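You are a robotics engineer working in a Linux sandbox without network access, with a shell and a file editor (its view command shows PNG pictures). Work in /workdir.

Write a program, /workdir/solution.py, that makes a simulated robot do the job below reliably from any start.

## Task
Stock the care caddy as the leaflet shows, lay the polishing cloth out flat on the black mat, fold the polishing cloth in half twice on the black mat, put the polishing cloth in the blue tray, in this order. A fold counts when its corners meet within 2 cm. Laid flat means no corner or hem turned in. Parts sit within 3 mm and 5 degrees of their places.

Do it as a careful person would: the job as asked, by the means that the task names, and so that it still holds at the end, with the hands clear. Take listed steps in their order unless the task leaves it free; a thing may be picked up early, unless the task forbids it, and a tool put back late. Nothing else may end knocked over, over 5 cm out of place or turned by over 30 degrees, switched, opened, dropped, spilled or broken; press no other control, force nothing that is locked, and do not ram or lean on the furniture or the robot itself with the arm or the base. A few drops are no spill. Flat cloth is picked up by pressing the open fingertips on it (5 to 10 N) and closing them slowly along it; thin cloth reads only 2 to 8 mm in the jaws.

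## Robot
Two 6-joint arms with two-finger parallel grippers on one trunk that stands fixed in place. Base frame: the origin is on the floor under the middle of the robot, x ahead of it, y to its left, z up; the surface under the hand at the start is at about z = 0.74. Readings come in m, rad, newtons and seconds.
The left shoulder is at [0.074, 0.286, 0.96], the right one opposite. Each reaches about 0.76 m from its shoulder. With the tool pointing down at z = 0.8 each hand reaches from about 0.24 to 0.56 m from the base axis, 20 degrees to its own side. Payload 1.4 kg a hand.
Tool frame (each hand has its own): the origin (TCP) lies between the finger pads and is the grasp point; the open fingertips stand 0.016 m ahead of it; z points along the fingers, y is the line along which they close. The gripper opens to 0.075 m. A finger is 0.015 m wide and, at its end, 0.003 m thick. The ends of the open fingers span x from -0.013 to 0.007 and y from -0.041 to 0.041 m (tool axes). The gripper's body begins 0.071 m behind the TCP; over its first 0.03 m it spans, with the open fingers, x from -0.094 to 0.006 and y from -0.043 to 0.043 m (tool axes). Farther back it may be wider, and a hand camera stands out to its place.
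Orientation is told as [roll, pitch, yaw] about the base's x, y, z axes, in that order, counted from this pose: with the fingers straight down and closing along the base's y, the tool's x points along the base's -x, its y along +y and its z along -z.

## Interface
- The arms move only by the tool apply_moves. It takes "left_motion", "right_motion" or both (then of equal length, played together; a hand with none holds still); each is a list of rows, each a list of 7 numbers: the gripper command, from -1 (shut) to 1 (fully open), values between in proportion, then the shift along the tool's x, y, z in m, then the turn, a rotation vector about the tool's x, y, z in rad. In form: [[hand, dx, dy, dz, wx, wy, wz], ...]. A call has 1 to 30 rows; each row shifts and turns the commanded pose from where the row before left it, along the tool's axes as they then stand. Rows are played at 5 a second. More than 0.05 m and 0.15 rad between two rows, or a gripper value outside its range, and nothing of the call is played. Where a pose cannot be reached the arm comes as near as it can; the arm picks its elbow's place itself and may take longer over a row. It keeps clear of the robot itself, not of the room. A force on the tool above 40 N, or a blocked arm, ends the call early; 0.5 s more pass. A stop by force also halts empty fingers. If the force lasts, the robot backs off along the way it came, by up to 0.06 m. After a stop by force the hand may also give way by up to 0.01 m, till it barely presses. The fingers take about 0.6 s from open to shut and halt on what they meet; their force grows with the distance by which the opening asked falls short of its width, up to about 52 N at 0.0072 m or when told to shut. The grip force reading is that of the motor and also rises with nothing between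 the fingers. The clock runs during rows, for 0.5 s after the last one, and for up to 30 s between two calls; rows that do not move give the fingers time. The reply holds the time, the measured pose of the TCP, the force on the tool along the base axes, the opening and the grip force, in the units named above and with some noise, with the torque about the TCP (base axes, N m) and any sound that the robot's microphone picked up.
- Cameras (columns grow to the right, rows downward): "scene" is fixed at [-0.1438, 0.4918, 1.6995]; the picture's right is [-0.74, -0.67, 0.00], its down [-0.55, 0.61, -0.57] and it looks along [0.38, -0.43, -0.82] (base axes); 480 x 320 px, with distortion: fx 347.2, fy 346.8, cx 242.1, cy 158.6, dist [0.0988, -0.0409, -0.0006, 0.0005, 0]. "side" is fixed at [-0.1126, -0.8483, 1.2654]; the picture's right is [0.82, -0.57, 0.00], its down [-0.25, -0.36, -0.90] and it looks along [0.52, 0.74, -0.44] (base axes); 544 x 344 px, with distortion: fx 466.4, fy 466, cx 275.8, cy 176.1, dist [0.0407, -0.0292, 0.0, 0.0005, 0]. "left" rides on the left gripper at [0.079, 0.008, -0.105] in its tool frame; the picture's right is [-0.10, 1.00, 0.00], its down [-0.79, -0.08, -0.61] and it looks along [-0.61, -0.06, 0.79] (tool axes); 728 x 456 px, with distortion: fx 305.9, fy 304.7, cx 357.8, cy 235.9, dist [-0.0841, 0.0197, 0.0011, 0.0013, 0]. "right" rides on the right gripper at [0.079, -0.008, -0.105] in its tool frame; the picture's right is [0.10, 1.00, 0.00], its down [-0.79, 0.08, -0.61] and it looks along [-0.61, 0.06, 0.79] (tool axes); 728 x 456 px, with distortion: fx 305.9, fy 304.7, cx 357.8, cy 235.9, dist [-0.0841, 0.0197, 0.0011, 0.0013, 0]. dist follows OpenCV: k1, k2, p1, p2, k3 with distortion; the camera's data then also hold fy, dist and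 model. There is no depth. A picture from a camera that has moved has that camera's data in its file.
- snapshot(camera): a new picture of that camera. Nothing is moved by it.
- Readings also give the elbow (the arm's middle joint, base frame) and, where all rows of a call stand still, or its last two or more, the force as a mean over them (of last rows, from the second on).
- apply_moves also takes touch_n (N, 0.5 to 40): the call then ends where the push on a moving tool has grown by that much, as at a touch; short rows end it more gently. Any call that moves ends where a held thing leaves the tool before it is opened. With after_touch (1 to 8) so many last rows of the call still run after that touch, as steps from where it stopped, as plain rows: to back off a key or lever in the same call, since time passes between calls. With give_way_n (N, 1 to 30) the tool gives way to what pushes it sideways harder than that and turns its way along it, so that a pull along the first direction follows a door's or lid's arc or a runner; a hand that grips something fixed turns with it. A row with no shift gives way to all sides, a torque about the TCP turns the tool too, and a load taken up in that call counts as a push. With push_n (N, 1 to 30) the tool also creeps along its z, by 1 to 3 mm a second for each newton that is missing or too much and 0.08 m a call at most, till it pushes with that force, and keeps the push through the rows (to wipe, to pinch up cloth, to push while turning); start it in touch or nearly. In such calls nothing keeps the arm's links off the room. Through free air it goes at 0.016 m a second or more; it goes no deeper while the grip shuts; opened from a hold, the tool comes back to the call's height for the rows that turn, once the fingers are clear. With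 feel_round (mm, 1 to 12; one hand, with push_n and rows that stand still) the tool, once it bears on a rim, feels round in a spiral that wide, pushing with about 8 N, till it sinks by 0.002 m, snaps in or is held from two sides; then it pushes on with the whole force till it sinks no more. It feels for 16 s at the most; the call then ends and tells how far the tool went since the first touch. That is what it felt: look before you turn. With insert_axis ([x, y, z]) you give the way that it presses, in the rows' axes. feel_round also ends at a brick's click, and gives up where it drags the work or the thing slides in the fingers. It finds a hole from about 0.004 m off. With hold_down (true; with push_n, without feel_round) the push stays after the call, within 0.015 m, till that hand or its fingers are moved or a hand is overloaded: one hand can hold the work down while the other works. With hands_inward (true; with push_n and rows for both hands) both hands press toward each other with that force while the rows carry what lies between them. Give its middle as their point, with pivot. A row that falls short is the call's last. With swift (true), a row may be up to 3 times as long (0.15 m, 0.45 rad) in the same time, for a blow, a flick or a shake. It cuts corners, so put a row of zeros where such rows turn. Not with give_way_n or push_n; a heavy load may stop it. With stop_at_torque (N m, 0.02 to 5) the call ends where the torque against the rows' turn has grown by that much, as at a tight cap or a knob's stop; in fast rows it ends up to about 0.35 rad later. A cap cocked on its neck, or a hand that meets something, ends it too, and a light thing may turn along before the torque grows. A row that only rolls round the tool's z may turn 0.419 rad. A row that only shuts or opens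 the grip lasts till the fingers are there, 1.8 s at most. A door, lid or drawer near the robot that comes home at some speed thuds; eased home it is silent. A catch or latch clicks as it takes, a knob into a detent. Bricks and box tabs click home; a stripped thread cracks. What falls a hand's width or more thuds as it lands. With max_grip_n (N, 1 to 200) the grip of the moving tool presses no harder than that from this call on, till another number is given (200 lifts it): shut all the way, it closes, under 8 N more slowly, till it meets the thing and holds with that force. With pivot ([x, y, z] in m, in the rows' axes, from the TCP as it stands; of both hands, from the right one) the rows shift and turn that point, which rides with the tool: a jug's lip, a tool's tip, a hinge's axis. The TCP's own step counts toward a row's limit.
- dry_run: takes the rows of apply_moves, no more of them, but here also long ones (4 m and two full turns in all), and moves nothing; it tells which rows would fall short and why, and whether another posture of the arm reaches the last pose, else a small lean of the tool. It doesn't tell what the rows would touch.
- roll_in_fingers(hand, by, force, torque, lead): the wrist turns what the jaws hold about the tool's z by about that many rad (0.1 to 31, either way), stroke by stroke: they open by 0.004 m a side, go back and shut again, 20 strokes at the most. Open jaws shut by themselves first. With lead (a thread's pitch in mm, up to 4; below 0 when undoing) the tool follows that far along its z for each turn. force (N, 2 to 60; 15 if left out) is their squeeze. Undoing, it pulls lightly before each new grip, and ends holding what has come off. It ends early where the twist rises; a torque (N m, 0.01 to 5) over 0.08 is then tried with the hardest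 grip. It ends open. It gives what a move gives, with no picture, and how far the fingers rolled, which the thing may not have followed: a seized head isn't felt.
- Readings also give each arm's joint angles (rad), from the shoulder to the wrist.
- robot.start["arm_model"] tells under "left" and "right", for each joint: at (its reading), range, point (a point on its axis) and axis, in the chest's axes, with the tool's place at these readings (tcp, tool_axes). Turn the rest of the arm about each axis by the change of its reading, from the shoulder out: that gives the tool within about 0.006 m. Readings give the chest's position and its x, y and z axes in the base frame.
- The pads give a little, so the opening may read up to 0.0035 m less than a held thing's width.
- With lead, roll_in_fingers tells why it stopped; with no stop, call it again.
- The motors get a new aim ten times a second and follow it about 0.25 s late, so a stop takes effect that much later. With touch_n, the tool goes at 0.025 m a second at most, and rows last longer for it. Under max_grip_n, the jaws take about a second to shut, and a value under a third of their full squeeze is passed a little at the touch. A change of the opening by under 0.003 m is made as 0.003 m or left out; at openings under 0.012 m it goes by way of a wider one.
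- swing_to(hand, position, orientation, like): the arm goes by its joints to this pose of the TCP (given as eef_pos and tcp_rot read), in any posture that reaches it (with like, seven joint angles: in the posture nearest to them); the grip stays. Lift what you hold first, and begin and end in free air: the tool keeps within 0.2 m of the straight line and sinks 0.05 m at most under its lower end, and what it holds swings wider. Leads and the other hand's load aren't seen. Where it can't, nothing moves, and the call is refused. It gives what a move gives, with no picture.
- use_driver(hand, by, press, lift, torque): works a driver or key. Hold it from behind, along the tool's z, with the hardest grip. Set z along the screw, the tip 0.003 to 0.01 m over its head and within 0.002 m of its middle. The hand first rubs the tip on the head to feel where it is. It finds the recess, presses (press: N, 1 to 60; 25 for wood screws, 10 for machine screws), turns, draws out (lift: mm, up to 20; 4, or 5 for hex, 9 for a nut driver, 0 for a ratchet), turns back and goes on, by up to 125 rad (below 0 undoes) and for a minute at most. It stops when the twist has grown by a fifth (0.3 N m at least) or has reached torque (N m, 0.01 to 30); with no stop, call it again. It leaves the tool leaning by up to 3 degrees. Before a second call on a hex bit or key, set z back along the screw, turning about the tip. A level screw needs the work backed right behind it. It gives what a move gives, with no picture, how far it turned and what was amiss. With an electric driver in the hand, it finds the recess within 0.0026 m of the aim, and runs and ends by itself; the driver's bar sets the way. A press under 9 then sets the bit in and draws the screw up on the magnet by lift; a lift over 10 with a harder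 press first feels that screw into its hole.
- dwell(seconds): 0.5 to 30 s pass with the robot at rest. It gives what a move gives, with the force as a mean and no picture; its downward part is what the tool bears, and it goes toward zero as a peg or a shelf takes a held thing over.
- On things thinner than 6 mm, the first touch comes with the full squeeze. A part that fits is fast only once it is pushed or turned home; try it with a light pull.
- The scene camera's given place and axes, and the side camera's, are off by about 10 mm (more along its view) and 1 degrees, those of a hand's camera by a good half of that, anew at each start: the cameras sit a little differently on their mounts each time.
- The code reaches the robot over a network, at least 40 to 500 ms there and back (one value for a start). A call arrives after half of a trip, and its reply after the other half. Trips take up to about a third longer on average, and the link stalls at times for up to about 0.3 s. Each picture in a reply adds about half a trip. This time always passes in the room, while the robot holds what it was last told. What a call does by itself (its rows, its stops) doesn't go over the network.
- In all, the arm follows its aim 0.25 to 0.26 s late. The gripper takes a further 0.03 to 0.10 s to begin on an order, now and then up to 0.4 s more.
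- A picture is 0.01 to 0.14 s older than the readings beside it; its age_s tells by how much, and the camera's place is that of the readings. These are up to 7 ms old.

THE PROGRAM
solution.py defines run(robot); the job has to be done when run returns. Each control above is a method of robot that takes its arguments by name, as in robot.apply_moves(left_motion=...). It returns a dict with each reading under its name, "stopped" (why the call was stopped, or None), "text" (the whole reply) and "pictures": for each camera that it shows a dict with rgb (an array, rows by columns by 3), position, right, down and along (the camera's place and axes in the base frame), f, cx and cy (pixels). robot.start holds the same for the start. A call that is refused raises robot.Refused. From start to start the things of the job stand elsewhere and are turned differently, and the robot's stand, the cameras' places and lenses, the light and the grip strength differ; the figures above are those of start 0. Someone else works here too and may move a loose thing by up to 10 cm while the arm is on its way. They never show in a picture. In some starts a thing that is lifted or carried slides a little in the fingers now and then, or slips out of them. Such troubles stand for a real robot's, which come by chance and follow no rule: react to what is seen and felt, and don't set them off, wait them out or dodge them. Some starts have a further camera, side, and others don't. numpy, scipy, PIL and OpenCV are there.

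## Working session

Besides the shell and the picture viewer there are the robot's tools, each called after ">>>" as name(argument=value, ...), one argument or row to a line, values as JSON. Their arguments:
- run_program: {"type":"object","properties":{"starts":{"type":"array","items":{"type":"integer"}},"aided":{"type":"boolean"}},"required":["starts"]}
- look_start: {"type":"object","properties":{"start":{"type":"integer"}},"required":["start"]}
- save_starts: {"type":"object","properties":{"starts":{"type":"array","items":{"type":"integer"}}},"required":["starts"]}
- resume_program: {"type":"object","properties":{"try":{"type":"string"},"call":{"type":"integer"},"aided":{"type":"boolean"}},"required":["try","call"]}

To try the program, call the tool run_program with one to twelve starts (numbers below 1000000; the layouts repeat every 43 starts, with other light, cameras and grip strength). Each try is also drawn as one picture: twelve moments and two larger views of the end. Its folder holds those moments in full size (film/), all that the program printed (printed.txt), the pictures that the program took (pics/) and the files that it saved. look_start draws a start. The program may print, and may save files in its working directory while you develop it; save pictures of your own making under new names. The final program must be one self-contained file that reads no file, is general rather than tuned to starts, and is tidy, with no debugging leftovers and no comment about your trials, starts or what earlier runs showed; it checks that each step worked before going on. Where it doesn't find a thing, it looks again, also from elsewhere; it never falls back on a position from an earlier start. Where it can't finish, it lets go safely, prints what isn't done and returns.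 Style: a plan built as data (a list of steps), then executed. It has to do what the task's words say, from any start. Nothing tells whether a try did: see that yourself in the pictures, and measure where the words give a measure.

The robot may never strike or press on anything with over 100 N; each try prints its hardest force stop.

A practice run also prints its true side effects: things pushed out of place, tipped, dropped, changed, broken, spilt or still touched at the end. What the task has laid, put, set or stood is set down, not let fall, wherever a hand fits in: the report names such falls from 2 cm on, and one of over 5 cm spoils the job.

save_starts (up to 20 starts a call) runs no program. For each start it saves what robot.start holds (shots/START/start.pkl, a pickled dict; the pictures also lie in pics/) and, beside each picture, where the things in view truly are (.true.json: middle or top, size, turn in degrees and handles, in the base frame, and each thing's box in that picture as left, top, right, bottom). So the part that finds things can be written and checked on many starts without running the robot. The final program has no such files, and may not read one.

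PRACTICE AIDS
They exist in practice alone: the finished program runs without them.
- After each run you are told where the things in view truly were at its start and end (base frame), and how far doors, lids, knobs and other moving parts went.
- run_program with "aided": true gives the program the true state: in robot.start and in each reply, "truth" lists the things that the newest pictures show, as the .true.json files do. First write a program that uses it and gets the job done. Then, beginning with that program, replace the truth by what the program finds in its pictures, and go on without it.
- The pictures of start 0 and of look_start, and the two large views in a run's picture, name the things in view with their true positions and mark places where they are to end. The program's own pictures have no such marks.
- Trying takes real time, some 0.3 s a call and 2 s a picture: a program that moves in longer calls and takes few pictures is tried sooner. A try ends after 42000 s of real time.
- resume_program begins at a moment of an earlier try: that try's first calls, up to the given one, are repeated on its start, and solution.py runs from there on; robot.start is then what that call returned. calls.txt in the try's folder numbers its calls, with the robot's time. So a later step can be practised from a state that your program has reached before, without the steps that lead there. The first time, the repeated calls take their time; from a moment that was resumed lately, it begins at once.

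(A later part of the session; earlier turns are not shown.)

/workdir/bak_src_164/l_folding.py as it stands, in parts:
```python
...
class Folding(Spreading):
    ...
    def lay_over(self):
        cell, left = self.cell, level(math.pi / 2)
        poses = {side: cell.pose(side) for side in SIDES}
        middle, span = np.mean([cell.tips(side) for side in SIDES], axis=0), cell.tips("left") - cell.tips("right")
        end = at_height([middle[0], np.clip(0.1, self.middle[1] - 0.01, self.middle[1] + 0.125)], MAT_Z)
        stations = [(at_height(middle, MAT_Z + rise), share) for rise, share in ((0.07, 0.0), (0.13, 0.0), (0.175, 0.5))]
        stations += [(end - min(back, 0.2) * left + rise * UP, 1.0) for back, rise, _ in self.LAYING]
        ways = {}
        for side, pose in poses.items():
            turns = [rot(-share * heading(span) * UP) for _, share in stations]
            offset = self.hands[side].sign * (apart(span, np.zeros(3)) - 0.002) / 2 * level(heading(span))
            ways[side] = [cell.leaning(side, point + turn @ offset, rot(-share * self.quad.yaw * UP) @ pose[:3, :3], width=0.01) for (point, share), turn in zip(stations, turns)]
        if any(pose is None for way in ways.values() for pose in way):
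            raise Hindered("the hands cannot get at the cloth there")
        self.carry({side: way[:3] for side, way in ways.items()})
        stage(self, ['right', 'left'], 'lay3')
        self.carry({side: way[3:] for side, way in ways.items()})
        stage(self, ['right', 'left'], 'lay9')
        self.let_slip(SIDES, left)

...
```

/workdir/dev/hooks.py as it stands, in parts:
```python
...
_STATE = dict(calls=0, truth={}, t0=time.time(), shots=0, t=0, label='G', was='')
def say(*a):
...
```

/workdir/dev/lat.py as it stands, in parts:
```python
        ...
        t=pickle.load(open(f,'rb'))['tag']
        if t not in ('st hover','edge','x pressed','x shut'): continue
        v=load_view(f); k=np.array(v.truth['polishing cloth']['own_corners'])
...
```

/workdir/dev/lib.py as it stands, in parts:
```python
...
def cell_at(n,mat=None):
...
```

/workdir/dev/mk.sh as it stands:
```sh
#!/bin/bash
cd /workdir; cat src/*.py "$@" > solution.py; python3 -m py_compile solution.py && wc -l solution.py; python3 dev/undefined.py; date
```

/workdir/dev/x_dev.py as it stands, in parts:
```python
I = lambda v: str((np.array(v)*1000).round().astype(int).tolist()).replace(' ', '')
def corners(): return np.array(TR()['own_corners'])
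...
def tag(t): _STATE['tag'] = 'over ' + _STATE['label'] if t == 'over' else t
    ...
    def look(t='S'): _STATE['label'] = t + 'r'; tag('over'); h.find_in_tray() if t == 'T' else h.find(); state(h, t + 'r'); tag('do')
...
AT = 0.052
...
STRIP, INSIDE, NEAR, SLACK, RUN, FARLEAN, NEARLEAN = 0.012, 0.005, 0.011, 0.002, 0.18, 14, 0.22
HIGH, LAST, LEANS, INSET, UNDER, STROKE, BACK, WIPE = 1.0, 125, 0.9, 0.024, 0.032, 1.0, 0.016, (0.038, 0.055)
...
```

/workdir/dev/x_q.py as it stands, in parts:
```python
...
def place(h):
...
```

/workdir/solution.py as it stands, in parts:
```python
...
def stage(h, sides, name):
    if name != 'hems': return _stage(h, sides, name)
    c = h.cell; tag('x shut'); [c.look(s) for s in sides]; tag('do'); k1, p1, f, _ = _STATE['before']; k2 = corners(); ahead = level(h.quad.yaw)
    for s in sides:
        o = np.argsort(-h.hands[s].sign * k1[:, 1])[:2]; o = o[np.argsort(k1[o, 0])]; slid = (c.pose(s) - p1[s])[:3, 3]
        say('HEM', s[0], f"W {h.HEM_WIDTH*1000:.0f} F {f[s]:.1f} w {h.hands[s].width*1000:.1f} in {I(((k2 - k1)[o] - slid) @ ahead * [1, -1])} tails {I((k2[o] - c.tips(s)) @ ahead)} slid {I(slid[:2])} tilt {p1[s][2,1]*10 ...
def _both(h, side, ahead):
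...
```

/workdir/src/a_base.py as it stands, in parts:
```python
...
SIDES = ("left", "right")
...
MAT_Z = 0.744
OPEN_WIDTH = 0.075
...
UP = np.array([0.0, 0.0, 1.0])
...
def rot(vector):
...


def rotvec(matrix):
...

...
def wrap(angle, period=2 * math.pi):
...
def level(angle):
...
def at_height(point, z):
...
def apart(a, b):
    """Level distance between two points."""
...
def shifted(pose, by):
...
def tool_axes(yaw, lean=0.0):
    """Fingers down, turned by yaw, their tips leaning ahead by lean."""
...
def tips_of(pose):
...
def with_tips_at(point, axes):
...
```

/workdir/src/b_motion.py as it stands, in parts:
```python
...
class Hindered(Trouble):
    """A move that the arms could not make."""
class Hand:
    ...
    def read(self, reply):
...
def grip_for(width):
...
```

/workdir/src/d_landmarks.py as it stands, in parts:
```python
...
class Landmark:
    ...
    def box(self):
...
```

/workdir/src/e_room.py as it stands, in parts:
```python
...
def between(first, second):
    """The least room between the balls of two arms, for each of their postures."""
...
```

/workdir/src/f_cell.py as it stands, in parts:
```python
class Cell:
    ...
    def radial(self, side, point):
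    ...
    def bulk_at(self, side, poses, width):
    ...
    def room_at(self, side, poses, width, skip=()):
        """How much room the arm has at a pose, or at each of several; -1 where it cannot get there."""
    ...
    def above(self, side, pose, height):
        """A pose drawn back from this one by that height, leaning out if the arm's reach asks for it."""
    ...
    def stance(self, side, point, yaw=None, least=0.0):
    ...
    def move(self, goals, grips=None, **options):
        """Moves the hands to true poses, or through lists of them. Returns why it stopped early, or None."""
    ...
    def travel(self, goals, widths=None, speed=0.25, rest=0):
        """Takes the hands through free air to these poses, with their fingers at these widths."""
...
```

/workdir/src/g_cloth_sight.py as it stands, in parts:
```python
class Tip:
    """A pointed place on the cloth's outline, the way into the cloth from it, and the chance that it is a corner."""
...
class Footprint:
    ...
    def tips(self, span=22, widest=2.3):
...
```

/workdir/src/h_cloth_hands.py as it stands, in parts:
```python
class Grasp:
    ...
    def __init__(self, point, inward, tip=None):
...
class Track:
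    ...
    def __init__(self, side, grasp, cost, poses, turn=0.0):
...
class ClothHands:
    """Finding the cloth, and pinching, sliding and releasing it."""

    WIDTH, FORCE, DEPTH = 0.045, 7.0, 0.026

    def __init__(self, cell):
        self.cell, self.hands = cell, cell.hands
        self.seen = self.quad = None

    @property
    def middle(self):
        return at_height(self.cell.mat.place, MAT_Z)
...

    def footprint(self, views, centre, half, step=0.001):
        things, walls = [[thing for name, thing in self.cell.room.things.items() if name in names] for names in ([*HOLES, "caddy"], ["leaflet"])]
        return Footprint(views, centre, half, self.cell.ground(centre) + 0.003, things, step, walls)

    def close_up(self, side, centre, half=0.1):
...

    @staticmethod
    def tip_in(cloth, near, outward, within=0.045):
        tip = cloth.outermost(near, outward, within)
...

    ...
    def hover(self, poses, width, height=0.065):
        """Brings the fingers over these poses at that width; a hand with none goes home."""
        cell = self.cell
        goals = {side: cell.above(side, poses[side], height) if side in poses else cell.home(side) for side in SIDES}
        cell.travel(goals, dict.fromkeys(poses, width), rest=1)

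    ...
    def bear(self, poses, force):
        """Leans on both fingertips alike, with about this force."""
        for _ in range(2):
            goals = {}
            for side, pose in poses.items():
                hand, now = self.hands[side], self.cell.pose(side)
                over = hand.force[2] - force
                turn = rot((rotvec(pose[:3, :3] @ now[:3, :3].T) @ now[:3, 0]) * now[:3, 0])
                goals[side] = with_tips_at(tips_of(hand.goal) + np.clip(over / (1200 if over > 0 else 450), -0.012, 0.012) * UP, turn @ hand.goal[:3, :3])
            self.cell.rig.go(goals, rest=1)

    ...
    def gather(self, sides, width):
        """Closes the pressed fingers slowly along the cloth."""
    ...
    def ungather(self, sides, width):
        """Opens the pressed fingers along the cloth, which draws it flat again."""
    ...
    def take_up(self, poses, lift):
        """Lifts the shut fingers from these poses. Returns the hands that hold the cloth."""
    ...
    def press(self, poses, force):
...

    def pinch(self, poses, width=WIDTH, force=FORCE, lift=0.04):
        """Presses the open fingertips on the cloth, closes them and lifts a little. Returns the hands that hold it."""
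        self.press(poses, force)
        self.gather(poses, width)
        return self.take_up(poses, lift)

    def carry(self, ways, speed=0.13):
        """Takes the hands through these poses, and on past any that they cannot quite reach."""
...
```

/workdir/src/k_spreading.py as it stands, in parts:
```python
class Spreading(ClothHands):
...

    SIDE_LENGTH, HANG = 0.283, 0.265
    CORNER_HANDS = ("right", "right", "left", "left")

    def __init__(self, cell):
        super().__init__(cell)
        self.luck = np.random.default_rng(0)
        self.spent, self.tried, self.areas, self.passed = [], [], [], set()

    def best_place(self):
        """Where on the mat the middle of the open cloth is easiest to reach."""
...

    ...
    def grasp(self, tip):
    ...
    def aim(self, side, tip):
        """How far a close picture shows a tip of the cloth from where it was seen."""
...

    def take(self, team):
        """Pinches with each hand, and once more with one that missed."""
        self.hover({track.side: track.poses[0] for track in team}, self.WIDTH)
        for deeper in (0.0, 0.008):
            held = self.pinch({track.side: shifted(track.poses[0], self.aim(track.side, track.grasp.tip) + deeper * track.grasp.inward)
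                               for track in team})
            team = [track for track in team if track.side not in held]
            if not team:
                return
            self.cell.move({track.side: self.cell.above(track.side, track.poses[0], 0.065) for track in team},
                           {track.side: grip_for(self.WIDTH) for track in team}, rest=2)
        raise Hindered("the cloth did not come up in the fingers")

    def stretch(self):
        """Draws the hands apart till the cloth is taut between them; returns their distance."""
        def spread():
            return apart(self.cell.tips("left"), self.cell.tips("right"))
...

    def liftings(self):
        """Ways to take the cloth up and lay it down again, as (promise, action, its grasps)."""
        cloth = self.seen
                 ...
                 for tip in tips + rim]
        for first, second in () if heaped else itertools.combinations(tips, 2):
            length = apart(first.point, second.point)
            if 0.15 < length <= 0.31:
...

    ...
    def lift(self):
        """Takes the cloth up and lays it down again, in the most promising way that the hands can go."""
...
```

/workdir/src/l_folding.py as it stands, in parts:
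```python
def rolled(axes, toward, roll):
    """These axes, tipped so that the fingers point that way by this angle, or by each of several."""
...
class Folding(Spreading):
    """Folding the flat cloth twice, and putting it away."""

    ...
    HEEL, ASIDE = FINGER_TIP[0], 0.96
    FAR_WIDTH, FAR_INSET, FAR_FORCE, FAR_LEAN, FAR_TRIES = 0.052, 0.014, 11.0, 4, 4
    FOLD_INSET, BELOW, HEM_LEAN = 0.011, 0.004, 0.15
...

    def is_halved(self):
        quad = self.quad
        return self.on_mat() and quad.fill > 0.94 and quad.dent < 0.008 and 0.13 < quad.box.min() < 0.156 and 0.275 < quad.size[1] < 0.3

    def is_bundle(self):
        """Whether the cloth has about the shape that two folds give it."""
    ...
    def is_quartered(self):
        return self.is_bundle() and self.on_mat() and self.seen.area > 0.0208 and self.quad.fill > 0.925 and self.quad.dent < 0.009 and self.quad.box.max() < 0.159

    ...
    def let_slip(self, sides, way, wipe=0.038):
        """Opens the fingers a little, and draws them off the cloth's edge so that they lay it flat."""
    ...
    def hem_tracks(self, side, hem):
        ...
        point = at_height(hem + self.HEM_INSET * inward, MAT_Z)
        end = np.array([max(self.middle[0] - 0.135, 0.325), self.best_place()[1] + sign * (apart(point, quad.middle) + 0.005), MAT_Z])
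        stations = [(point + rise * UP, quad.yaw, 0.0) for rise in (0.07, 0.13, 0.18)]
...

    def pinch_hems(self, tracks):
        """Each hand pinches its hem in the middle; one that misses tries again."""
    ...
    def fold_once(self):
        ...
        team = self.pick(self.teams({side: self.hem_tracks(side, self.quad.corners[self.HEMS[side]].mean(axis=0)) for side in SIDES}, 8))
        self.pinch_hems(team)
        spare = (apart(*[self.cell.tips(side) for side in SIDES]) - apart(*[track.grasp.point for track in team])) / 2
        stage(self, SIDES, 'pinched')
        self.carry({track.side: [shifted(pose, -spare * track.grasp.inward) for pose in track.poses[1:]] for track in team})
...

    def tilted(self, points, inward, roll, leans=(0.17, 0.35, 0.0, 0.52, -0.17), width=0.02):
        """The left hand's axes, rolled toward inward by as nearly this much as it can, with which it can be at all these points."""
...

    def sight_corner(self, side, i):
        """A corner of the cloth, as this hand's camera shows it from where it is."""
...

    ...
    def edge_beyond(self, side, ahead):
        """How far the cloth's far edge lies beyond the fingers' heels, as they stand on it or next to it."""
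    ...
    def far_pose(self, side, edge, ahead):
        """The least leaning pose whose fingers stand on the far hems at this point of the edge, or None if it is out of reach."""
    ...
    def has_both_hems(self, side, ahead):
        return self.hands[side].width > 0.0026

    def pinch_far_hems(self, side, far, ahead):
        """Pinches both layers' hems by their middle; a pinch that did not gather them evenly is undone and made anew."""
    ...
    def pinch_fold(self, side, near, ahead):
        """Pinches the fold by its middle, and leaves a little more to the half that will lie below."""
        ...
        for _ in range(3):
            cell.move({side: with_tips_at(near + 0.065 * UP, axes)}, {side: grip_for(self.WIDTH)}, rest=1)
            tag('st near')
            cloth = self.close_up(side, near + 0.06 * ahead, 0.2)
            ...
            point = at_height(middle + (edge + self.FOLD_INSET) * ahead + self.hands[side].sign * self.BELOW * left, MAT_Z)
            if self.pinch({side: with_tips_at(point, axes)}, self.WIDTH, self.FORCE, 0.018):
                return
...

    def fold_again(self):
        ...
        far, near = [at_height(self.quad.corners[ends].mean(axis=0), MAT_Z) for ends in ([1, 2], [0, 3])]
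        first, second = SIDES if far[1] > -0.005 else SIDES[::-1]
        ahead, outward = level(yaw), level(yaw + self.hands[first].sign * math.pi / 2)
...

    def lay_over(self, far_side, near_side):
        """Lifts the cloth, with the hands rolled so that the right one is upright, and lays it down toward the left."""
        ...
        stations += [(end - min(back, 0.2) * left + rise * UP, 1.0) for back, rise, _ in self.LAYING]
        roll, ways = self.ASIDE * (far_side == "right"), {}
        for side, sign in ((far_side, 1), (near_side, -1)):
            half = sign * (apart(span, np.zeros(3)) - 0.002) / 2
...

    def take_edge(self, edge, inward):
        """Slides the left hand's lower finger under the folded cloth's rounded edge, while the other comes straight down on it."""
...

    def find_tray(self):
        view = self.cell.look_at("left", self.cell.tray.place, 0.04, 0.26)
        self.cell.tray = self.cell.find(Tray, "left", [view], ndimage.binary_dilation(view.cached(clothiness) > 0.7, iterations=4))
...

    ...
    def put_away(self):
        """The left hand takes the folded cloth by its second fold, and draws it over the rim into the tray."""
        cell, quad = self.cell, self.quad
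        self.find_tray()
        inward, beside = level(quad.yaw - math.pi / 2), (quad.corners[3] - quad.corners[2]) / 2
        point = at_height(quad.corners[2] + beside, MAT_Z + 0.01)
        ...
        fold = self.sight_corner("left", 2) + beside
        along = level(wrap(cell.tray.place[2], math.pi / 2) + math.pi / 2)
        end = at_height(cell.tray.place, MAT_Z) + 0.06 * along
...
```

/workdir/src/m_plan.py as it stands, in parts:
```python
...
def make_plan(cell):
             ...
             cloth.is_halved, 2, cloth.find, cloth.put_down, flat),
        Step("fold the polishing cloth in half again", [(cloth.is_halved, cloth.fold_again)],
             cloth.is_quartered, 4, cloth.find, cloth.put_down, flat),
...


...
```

View /workdir/view/a.png

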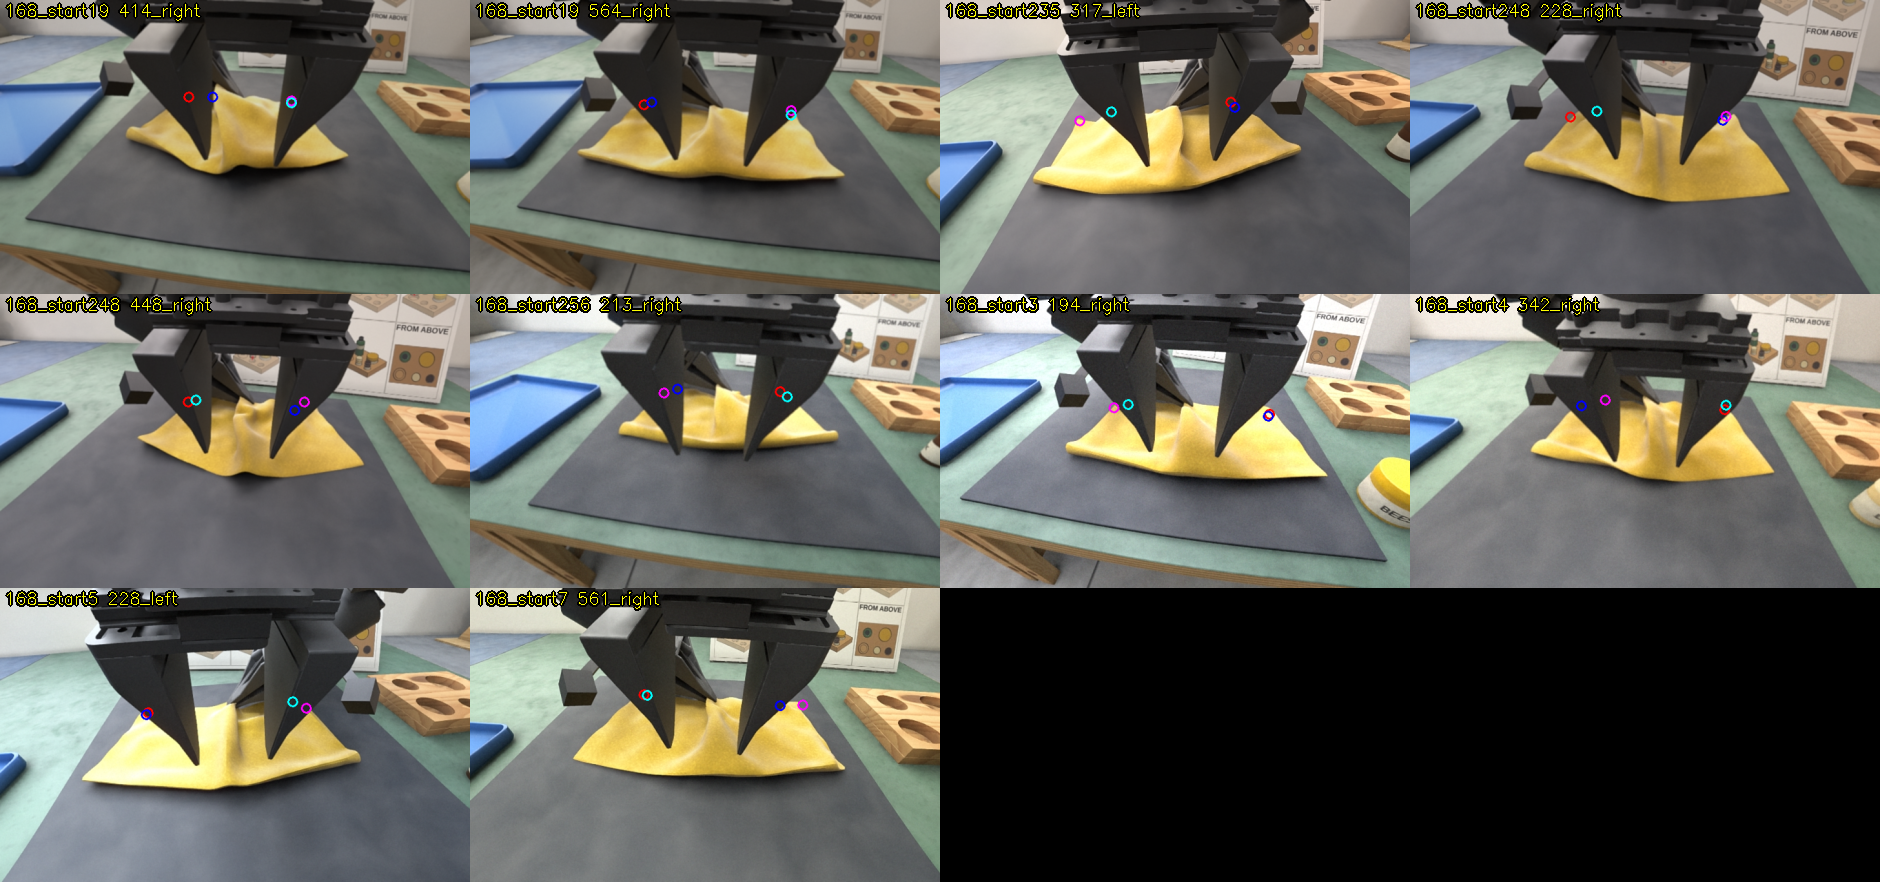

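```bash
cd /workdir; cp -r src bak_src_168; python3 - <<'E'
import re
def sub(f,a,b):
    s=open(f).read(); assert s.count(a)==1,(f,a,s.count(a)); open(f,'w').write(s.replace(a,b))
H,K,L,M='src/h_cloth_hands.py','src/k_spreading.py','src/l_folding.py','src/m_plan.py'
sub(H,'''        """Leans on both fingertips alike, with about this force."""
        for _ in range(2):
            goals = {}
            for side, pose in poses.items():
                hand, now = self.hands[side], self.cell.pose(side)
                over = hand.force[2] - force
                turn = rot((rotvec(pose[:3, :3] @ now[:3, :3].T) @ now[:3, 0]) * now[:3, 0])
                goals[side] = with_tips_at(tips_of(hand.goal) + np.clip(over / (1200 if over > 0 else 450), -0.012, 0.012) * UP, turn @ hand.goal[:3, :3])
''','''        """Leans on both fingertips alike with about this force, and holds back as much as the loaded arm would slide outward."""
        for last in (False, True):
            goals = {}
            for side, pose in poses.items():
                hand, now = self.hands[side], self.cell.pose(side)
                over, outward = hand.force[2] - force, level(self.cell.radial(side, now[:3, 3]))
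                slide = last * np.clip(0.026 * now[:3, 2] @ outward, 0.002, 0.007) * outward
                turn = rot((rotvec(pose[:3, :3] @ now[:3, :3].T) @ now[:3, 0]) * now[:3, 0])
                rise = np.clip(over / (1200 if over > 0 else 450), -0.012, 0.012)
                goals[side] = with_tips_at(tips_of(hand.goal) + rise * UP - slide, turn @ hand.goal[:3, :3])
''')
sub(H,'''    def pinch(self, poses, width=WIDTH, force=FORCE, lift=0.04):
        """Presses the open fingertips on the cloth, closes them and lifts a little. Returns the hands that hold it."""
        self.press(poses, force)
        self.gather(poses, width)
        return self.take_up(poses, lift)
''','''    def pinch(self, poses, width=WIDTH, force=FORCE, lift=0.04, thickest=OPEN_WIDTH):
        """Presses the open fingertips on the cloth, closes them and lifts a little. Returns the hands that hold it."""
        self.press(poses, force)
        self.gather(poses, width)
        say('   pinch', {side: round(self.hands[side].width * 1000, 1) for side in poses}, 'W', width)
        fitting = {side: pose for side, pose in poses.items() if self.hands[side].width < thickest}
        if len(fitting) < len(poses):
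            self.ungather([side for side in poses if side not in fitting], width)
        return self.take_up(fitting, lift) if fitting else []
''')
sub(H,"WIDTH, FORCE, DEPTH = 0.045, 7.0, 0.026","WIDTH, FORCE, DEPTH, ONE_LAYER = 0.045, 7.0, 0.026, 0.0026")
sub(K,'''    def take(self, team):
        """Pinches with each hand, and once more with one that missed."""
        self.hover({track.side: track.poses[0] for track in team}, self.WIDTH)
        for deeper in (0.0, 0.008):
            held = self.pinch({track.side: shifted(track.poses[0], self.aim(track.side, track.grasp.tip) + deeper * track.grasp.inward)
                               for track in team})
            team = [track for track in team if track.side not in held]
            if not team:
                return
            self.cell.move({track.side: self.cell.above(track.side, track.poses[0], 0.065) for track in team},
                           {track.side: grip_for(self.WIDTH) for track in team}, rest=2)
        raise Hindered("the cloth did not come up in the fingers")
''','''    def take(self, team):
        """Pinches with each hand, and again with one that missed; from a folded cloth it seeks to take one layer alone."""
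        tries = self.PEELING * self.folded + [(0.0, self.WIDTH, OPEN_WIDTH), (0.008, self.WIDTH, OPEN_WIDTH)]
        self.folded = False
        self.hover({track.side: track.poses[0] for track in team}, tries[0][1])
        for attempt, (deeper, width, thickest) in enumerate(tries):
            if attempt:
                self.cell.move({track.side: self.cell.above(track.side, track.poses[0], 0.065) for track in team},
                               {track.side: grip_for(width) for track in team}, rest=2)
            held = self.pinch({track.side: shifted(track.poses[0], self.aim(track.side, track.grasp.tip) + deeper * track.grasp.inward)
                               for track in team}, width, thickest=thickest)
            team = [track for track in team if track.side not in held]
            if not team:
                return
        raise Hindered("the cloth did not come up in the fingers")
''')
sub(K,'''    CORNER_HANDS = ("right", "right", "left", "left")
''','''    CORNER_HANDS = ("right", "right", "left", "left")
    # Pinches that seldom take more than the top layer, as (how much deeper, width, thickest catch that is kept).
    PEELING = [(deeper, width, ClothHands.ONE_LAYER) for deeper, width in ((0.0, 0.028), (0.012, 0.028), (0.02, 0.034), (-0.006, 0.024))]
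''')
sub(K,'''        self.spent, self.tried, self.areas, self.passed = [], [], [], set()
''','''        self.spent, self.tried, self.areas, self.passed = [], [], [], set()
        self.folded = False
''')
sub(K,'''        for first, second in () if heaped else itertools.combinations(tips, 2):
''','''        if self.folded:
            found += self.peelings()
        for first, second in () if heaped else itertools.combinations(tips, 2):
''')
sub(K,'''    def liftings(self):
''','''    def peelings(self):
        """Liftings that open a folded cloth by its own corners, which lie at its far edge."""
        quad, outline = self.quad, self.seen.outline
        right, left = [self.grasp(Tip(outline[np.argmin(outline @ quad.inwards[i])], quad.inwards[i], 0)) for i in (1, 2)]
        return [(8.0, self.drape, [right])] + [(20.0, self.hang, [left, right, 0.24])] * (apart(left.tip, right.tip) > 0.24)

    def liftings(self):
''')
sub(L,"        self.pinch_hems(team)\n","        self.pinch_hems(team)\n        self.folded, self.settled, self.spent, self.areas = True, 0, [], []\n")
sub(L,"max(self.middle[0] - 0.135, 0.325)","max(self.middle[0] - 0.16, 0.325)")
sub(L,"FAR_WIDTH, FAR_INSET, FAR_FORCE, FAR_LEAN, FAR_TRIES = 0.052, 0.014, 11.0, 4, 4","FAR_WIDTH, FAR_INSET, FAR_FORCE, FAR_LEAN, FAR_TRIES = 0.05, 0.013, 9.0, 2, 2\n    NEAR_FIRST, NEAR_WIDTH, NEAR_LIFT, AT, RUN, HIGH = True, 0.038, 0.022, 0.42, 0.05, 0.075")
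sub(L,"self.seen.area > 0.0208 and self.quad.fill > 0.925 and self.quad.dent < 0.009 and self.quad.box.max() < 0.159","self.seen.area > 0.0208 and self.quad.fill > 0.935 and self.quad.dent < 0.009 and self.quad.box.max() < 0.158")
sub(L,"        return self.hands[side].width > 0.0026\n","        return self.hands[side].width > self.ONE_LAYER\n")
sub(L,"{side: grip_for(self.WIDTH)}, rest=1)\n            tag('st near')","{side: grip_for(self.NEAR_WIDTH)}, rest=1)\n            tag('st near')")
sub(L,"self.pinch({side: with_tips_at(point, axes)}, self.WIDTH, self.FORCE, 0.018)","self.pinch({side: with_tips_at(point, axes)}, self.NEAR_WIDTH, self.FORCE, 0.018)")
s=open(L).read(); a=s.index("        first, second = SIDES if far[1]"); b=s.index("    def lay_over")
s=s[:a]+'''        far_side, near_side = SIDES if far[1] > -0.005 else SIDES[::-1]
        first = near_side if self.NEAR_FIRST else far_side
        ahead, outward = level(yaw), level(yaw + self.hands[first].sign * math.pi / 2)
        if self.NEAR_FIRST:
            cell.travel({near_side: cell.stance(near_side, near + 0.1 * UP, yaw), far_side: cell.stance(far_side, far + [-0.04, 0, 0.16] - 0.2 * outward, yaw)},
                        {far_side: self.FAR_WIDTH, near_side: self.NEAR_WIDTH})
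            self.pinch_fold(near_side, near, ahead)
            cell.move({first: with_tips_at(at_height(cell.tips(first), MAT_Z + self.NEAR_LIFT), rolled(tool_axes(yaw, 0.12), -outward, self.ASIDE))}, speed=0.1, rest=1)
            stage(self, [far_side], 'pinched')
            self.pinch_far_hems(far_side, far - 0.005 * ahead, ahead)
        else:
            cell.travel({first: cell.stance(first, far - 0.03 * ahead + 0.1 * UP, yaw), near_side: cell.stance(near_side, near + [0.03, 0, 0.16] - 0.18 * outward, yaw)},
                        {first: self.FAR_WIDTH, near_side: self.NEAR_WIDTH})
            self.pinch_far_hems(first, far, ahead)
            cell.move({first: with_tips_at(at_height(cell.tips(first), MAT_Z + 0.018), rolled(tool_axes(yaw, 0.12), -outward, self.ASIDE))}, speed=0.1, rest=1)
            self.pinch_fold(near_side, near, ahead)
        self.lay_over(far_side, near_side, self.ASIDE * (first == "right"))

'''+s[b:]
s=s.replace("def lay_over(self, far_side, near_side):","def lay_over(self, far_side, near_side, roll):").replace('''        roll, ways = self.ASIDE * (far_side == "right"), {}\n''','''        ways = {}\n''')
s=s.replace('''    def find_tray(self):
''','''    def sight_fold(self, share):
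        """The point that far along the second fold from its near end, from a close picture, and the way into the cloth."""
        quad = self.quad
        inward, near = level(quad.yaw - math.pi / 2), at_height(quad.corners[3] + share * (quad.corners[2] - quad.corners[3]), MAT_Z)
        self.hover({"left": with_tips_at(near + 0.01 * UP, self.tilted(near + 0.01 * UP, inward, 0.0))}, 0.07, 0.09)
        cloth = self.close_up("left", near, 0.12)
        depth, aside = (cloth.outline[cloth.free] - near).dot(np.column_stack([inward, np.cross(UP, inward)])).T
        edge = (np.abs(aside) < 0.025) & (np.abs(depth) < 0.04)
        if edge.sum() < 15:
            raise Hindered("the cloth is not where it was seen")
        say('   fold at', I(np.median(depth[edge])))
        return near + np.median(depth[edge]) * inward, inward

    def may_settle(self):
        return self.is_bundle() and self.settled < 2

    def settle(self):
        """Lifts the folded cloth by its second fold and draws it along, which pulls its layers straight."""
        self.settled += 1
        fold, inward = self.sight_fold(self.AT)
        end = fold + (0.028 - self.RUN) * inward
        stations = [(fold + 0.03 * inward + 0.04 * UP, 0.9), (fold + 0.045 * inward + self.HIGH * UP, 0.7), (end + 0.02 * inward + 0.045 * UP, 0.8)]
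        way = [with_tips_at(point, self.tilted(point, inward, roll)) for point, roll in stations]
        axes = self.tilted([end + 0.012 * UP, end - 0.045 * inward + 0.016 * UP], inward, self.EDGE_ROLL)
        self.take_edge(fold, inward)
        self.carry({"left": way + [with_tips_at(end + 0.009 * UP, axes)]}, 0.1)
        stage(self, ['left'], 'settled')
        self.let_slip(["left"], -inward + 0.1 * UP, 0.042)

    def find_tray(self):
''')
a=s.index("        inward, beside = level(quad.yaw - math.pi / 2), (quad.corners[3]"); b=s.index("        along = level(wrap(cell.tray.place[2]")
s=s[:a]+"        fold, inward = self.sight_fold(0.5)\n"+s[b:]
s=s.replace("        cell, quad = self.cell, self.quad\n        self.find_tray()\n","        cell = self.cell\n        self.find_tray()\n")
a=s.index("    def sight_corner"); b=s.index("    @staticmethod\n    def astride")
s=s[:a]+s[b:]
s=s.replace('''    def is_halved(self):
''','''    def __init__(self, cell):
        super().__init__(cell)
        self.settled = 0

    def is_halved(self):
''')
open(L,'w').write(s)
sub(M,"[(cloth.is_halved, cloth.fold_again)],","[(cloth.is_halved, cloth.fold_again), (cloth.may_settle, cloth.settle)],")
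E
grep -n "\.corner(" src/*.py
cat > dev/x_w.py <<'E'
class Late(BaseException): pass
LIMIT, WATCH = 5400, ['pinched', 'far']
START = int(os.getcwd().split('start')[-1])
def clock():
    if time.time() - _STATE['t0'] > LIMIT: raise Late()
_begin = begin
def begin(step):
    if not step.name.endswith('again'): clock()
    _begin(step)
def layers():
    k = corners(); o = np.argsort(k[:, 1]); pairs = [(a, b) for a in sorted(o[:2]) for b in o[2:] if (a - b) % 2]
    return np.array(sorted(pairs, key=lambda p: k[list(p), 2].sum()))
def begin_try(h): pass
def pressed(h, sides):
    tag('x pressed'); c = h.cell
    inside = h.edge_beyond(sides[0], level(h.quad.yaw)) if h.quad.box.min() < 0.2 else c.look(sides[0]) and 0
    _STATE['before'] = corners(), {s: c.pose(s) for s in sides}, {s: h.hands[s].force[2] for s in sides}, inside; tag('do')
_stage = stage
def stage(h, sides, name):
    if name != 'hems': return _stage(h, sides, name)
    c = h.cell; tag('x shut'); c.look(sides[0]); tag('do'); k1, p1, f, _ = _STATE['before']; k2 = corners(); ahead = level(h.quad.yaw)
    for s in sides:
        o = np.argsort(-h.hands[s].sign * k1[:, 1])[:2]; o = o[np.argsort(k1[o, 0])]; slid = (c.pose(s) - p1[s])[:3, 3]
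        say('HEM', s[0], f"W {h.HEM_WIDTH*1000:.0f} F {f[s]:.1f} w {h.hands[s].width*1000:.1f} in {I(((k2 - k1)[o] - slid) @ ahead * [1, -1])} tails {I((k2[o] - c.tips(s)) @ ahead)} slid {I(slid[:2])} tilt {p1[s][2,1]*1000:.0f}")
_both0 = Folding.has_both_hems
def _both(h, side, ahead):
    c, left = h.cell, np.cross(UP, ahead); k1, p1, f, inside = _STATE['before']; p1 = p1[side]; tag('x shut'); c.look(side); tag('do')
    k2, p2, w = corners(), c.pose(side), h.hands[side].width; ids = layers(); slid = (p2 - p1)[:3, 3]
    if ids.shape == (2, 2):
        came = ((k2 - k1 - slid) @ left)[ids] * [1, -1]
        say('TRY', 'NF' if h.NEAR_FIRST else 'FF', side[0], f"lean {math.degrees(math.acos(-p1[2, 2])):.0f} W {h.FAR_WIDTH*1000:.0f} in {inside*1000:.0f} F {f[side]:.0f} tilt {p1[2,1]*1000:.0f},{p2[2,1]*1000:.0f} slid {I(slid[:2])} | w {w*1000:.1f} came {I(came)} |",
        'spans', I((k1[ids[:, 1]] - k1[ids[:, 0]]) @ left), 'tails', I(((k2 - tips_of(p2)) @ left)[ids]))
    return _both0(h, side, ahead)
Folding.has_both_hems = _both
_run2 = _run
def _run(robot):
    try: _run2(robot)
    except Late: say('LATE')
def peel(h, look): h.folded = True; h.lift(); look('S')
E
echo "169 168_start248 134 look('F');h.fold_again();look('G');h.settle();look('G')" >> dev/resume.txt
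dev/mk.sh dev/hooks.py dev/x_dev.py dev/x_w.py
cat > dev/t_nf.py <<'E'
from lib import *
for n in (39,17,40,0,22,2,9,6,16,29,11,10,8,1,3,13,31):
    try: c=cell_at(n)
    except Exception as e: print(n,'no shots'); continue
    h=Folding(c); m=c.mat.place; xe=max(m[0]-0.16,0.325); y=h.best_place()[1]; o=f'{n} mat {m[:2].round(3)}'
    near,far=np.array([xe-0.005,y,MAT_Z]),np.array([xe+0.14,y,MAT_Z]); ahead=level(0.0)
    for fs,ns in (SIDES,SIDES[::-1]):
        out=level(c.hands[ns].sign*math.pi/2)
        pn=with_tips_at(near+[0.011,0,0.022],rolled(tool_axes(0.0,0.12),-out,0.96)); pf=h.far_pose(fs,far,ahead)
        if pf is None: o+=f' | far {fs} none'; continue
        hov=c.above(fs,with_tips_at(far-0.025*ahead,tool_axes(0.0,0.2)),0.095)
        d=[between(c.bulk_at(fs,[p],0.05),c.bulk_at(ns,[pn],0.0)).min() for p in (pf,hov)]
        o+=f" | far {fs} lean {math.degrees(math.acos(-pf[2,2])):.0f} nearroom {float(c.room_at(ns,pn,0.0)):.3f} gap {d[0]:.3f} {d[1]:.3f}"
    print(o)
E
./py dev/t_nf.py
```

```text
3100 solution.py
undefined: []
unknown self attrs: ['__dict__', 'mem']
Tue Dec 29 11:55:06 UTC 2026
39 mat [ 0.353 -0.12 ] | far left lean 26 nearroom 0.034 gap -0.020 0.003 | far right lean 2 nearroom 0.034 gap -0.004 0.000
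17 mat [ 0.353 -0.07 ] | far left lean 16 nearroom 0.034 gap -0.010 0.002 | far right lean 2 nearroom 0.034 gap -0.003 0.001
40 mat [ 0.353 -0.02 ] | far left lean 6 nearroom 0.034 gap -0.004 0.001 | far right lean 6 nearroom 0.034 gap -0.004 0.001
0 mat [0.353 0.03 ] | far left lean 4 nearroom 0.034 gap -0.003 0.001 | far right lean 8 nearroom 0.034 gap -0.004 0.001
22 mat [0.353 0.08 ] | far left lean 2 nearroom 0.034 gap -0.003 0.000 | far right lean 18 nearroom 0.034 gap -0.011 0.003
2 mat [0.353 0.13 ] | far left lean 2 nearroom 0.034 gap -0.004 0.000 | far right lean 28 nearroom 0.034 gap -0.021 0.004
9 mat [ 0.403 -0.12 ] | far left lean 26 nearroom 0.034 gap -0.020 0.003 | far right lean 2 nearroom 0.034 gap -0.004 0.000
6 mat [ 0.403 -0.07 ] | far left lean 16 nearroom 0.034 gap -0.010 0.002 | far right lean 2 nearroom 0.034 gap -0.003 0.000
16 mat [ 0.403 -0.02 ] | far left lean 6 nearroom 0.034 gap -0.004 0.001 | far right lean 6 nearroom 0.034 gap -0.004 0.001
29 mat [0.403 0.03 ] | far left lean 4 nearroom 0.034 gap -0.003 0.001 | far right lean 8 nearroom 0.034 gap -0.004 0.001
11 mat [0.403 0.08 ] | far left lean 2 nearroom 0.034 gap -0.003 0.001 | far right lean 18 nearroom 0.034 gap -0.011 0.003
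10 mat [ 0.453 -0.12 ] | far left lean 26 nearroom 0.034 gap -0.020 0.004 | far right lean 2 nearroom 0.034 gap -0.004 0.000
8 mat [ 0.453 -0.07 ] | far left lean 16 nearroom 0.034 gap -0.010 0.002 | far right lean 2 nearroom 0.034 gap -0.003 0.001
1 mat [ 0.453 -0.02 ] | far left lean 6 nearroom 0.034 gap -0.004 0.001 | far right lean 6 nearroom 0.034 gap -0.004 0.001
3 mat [0.453 0.03 ] | far left lean 4 nearroom 0.034 gap -0.003 0.001 | far right lean 8 nearroom 0.034 gap -0.004 0.001
13 mat [ 0.503 -0.02 ] | far left lean 10 nearroom 0.034 gap -0.006 0.001 | far right lean 10 nearroom 0.034 gap -0.006 0.001
31 mat [0.503 0.08 ] | far left lean 2 nearroom 0.034 gap -0.003 0.001 | far right lean 20 nearroom 0.034 gap -0.013 0.002
```

```bash
cd /workdir; cat dev/resume.txt | tail -3; ls; wc -l src/*; cat dev/x_w.py
```

```text
167 153_start5 146 look('F');knob(FORCED=0);h.fold_again();look('G')
168 cloth
169 168_start248 134 look('F');h.fold_again();look('G');h.settle();look('G')
__pycache__
bak_src_052
bak_src_054
bak_src_055
bak_src_063
bak_src_103
bak_src_117
bak_src_134
bak_src_143
bak_src_149
bak_src_158
bak_src_160
bak_src_162
bak_src_164
bak_src_168
dev
pics
py
runs
shots
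solution.py
src
src_old
start0
view
   170 src/a_base.py
   187 src/b_motion.py
   202 src/c_view.py
   213 src/d_landmarks.py
   106 src/e_calibration.py
    87 src/e_room.py
   242 src/f_cell.py
   143 src/g_cloth_sight.py
   272 src/h_cloth_hands.py
   153 src/i_part_sight.py
   434 src/j_stocking.py
   289 src/k_spreading.py
   337 src/l_folding.py
    78 src/m_plan.py
  2913 total
class Late(BaseException): pass
LIMIT, WATCH = 5400, ['pinched', 'far']
START = int(os.getcwd().split('start')[-1])
def clock():
    if time.time() - _STATE['t0'] > LIMIT: raise Late()
_begin = begin
def begin(step):
    if not step.name.endswith('again'): clock()
    _begin(step)
def layers():
    k = corners(); o = np.argsort(k[:, 1]); pairs = [(a, b) for a in sorted(o[:2]) for b in o[2:] if (a - b) % 2]
    return np.array(sorted(pairs, key=lambda p: k[list(p), 2].sum()))
def begin_try(h): pass
def pressed(h, sides):
    tag('x pressed'); c = h.cell
    inside = h.edge_beyond(sides[0], level(h.quad.yaw)) if h.quad.box.min() < 0.2 else c.look(sides[0]) and 0
    _STATE['before'] = corners(), {s: c.pose(s) for s in sides}, {s: h.hands[s].force[2] for s in sides}, inside; tag('do')
_stage = stage
def stage(h, sides, name):
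    if name != 'hems': return _stage(h, sides, name)
    c = h.cell; tag('x shut'); c.look(sides[0]); tag('do'); k1, p1, f, _ = _STATE['before']; k2 = corners(); ahead = level(h.quad.yaw)
    for s in sides:
        o = np.argsort(-h.hands[s].sign * k1[:, 1])[:2]; o = o[np.argsort(k1[o, 0])]; slid = (c.pose(s) - p1[s])[:3, 3]
        say('HEM', s[0], f"W {h.HEM_WIDTH*1000:.0f} F {f[s]:.1f} w {h.hands[s].width*1000:.1f} in {I(((k2 - k1)[o] - slid) @ ahead * [1, -1])} tails {I((k2[o] - c.tips(s)) @ ahead)} slid {I(slid[:2])} tilt {p1[s][2,1]*1000:.0f}")
_both0 = Folding.has_both_hems
def _both(h, side, ahead):
    c, left = h.cell, np.cross(UP, ahead); k1, p1, f, inside = _STATE['before']; p1 = p1[side]; tag('x shut'); c.look(side); tag('do')
    k2, p2, w = corners(), c.pose(side), h.hands[side].width; ids = layers(); slid = (p2 - p1)[:3, 3]
    if ids.shape == (2, 2):
        came = ((k2 - k1 - slid) @ left)[ids] * [1, -1]
        say('TRY', 'NF' if h.NEAR_FIRST else 'FF', side[0], f"lean {math.degrees(math.acos(-p1[2, 2])):.0f} W {h.FAR_WIDTH*1000:.0f} in {inside*1000:.0f} F {f[side]:.0f} tilt {p1[2,1]*1000:.0f},{p2[2,1]*1000:.0f} slid {I(slid[:2])} | w {w*1000:.1f} came {I(came)} |",
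        'spans', I((k1[ids[:, 1]] - k1[ids[:, 0]]) @ left), 'tails', I(((k2 - tips_of(p2)) @ left)[ids]))
    return _both0(h, side, ahead)
Folding.has_both_hems = _both
_run2 = _run
def _run(robot):
    try: _run2(robot)
    except Late: say('LATE')
def peel(h, look): h.folded = True; h.lift(); look('S')
```

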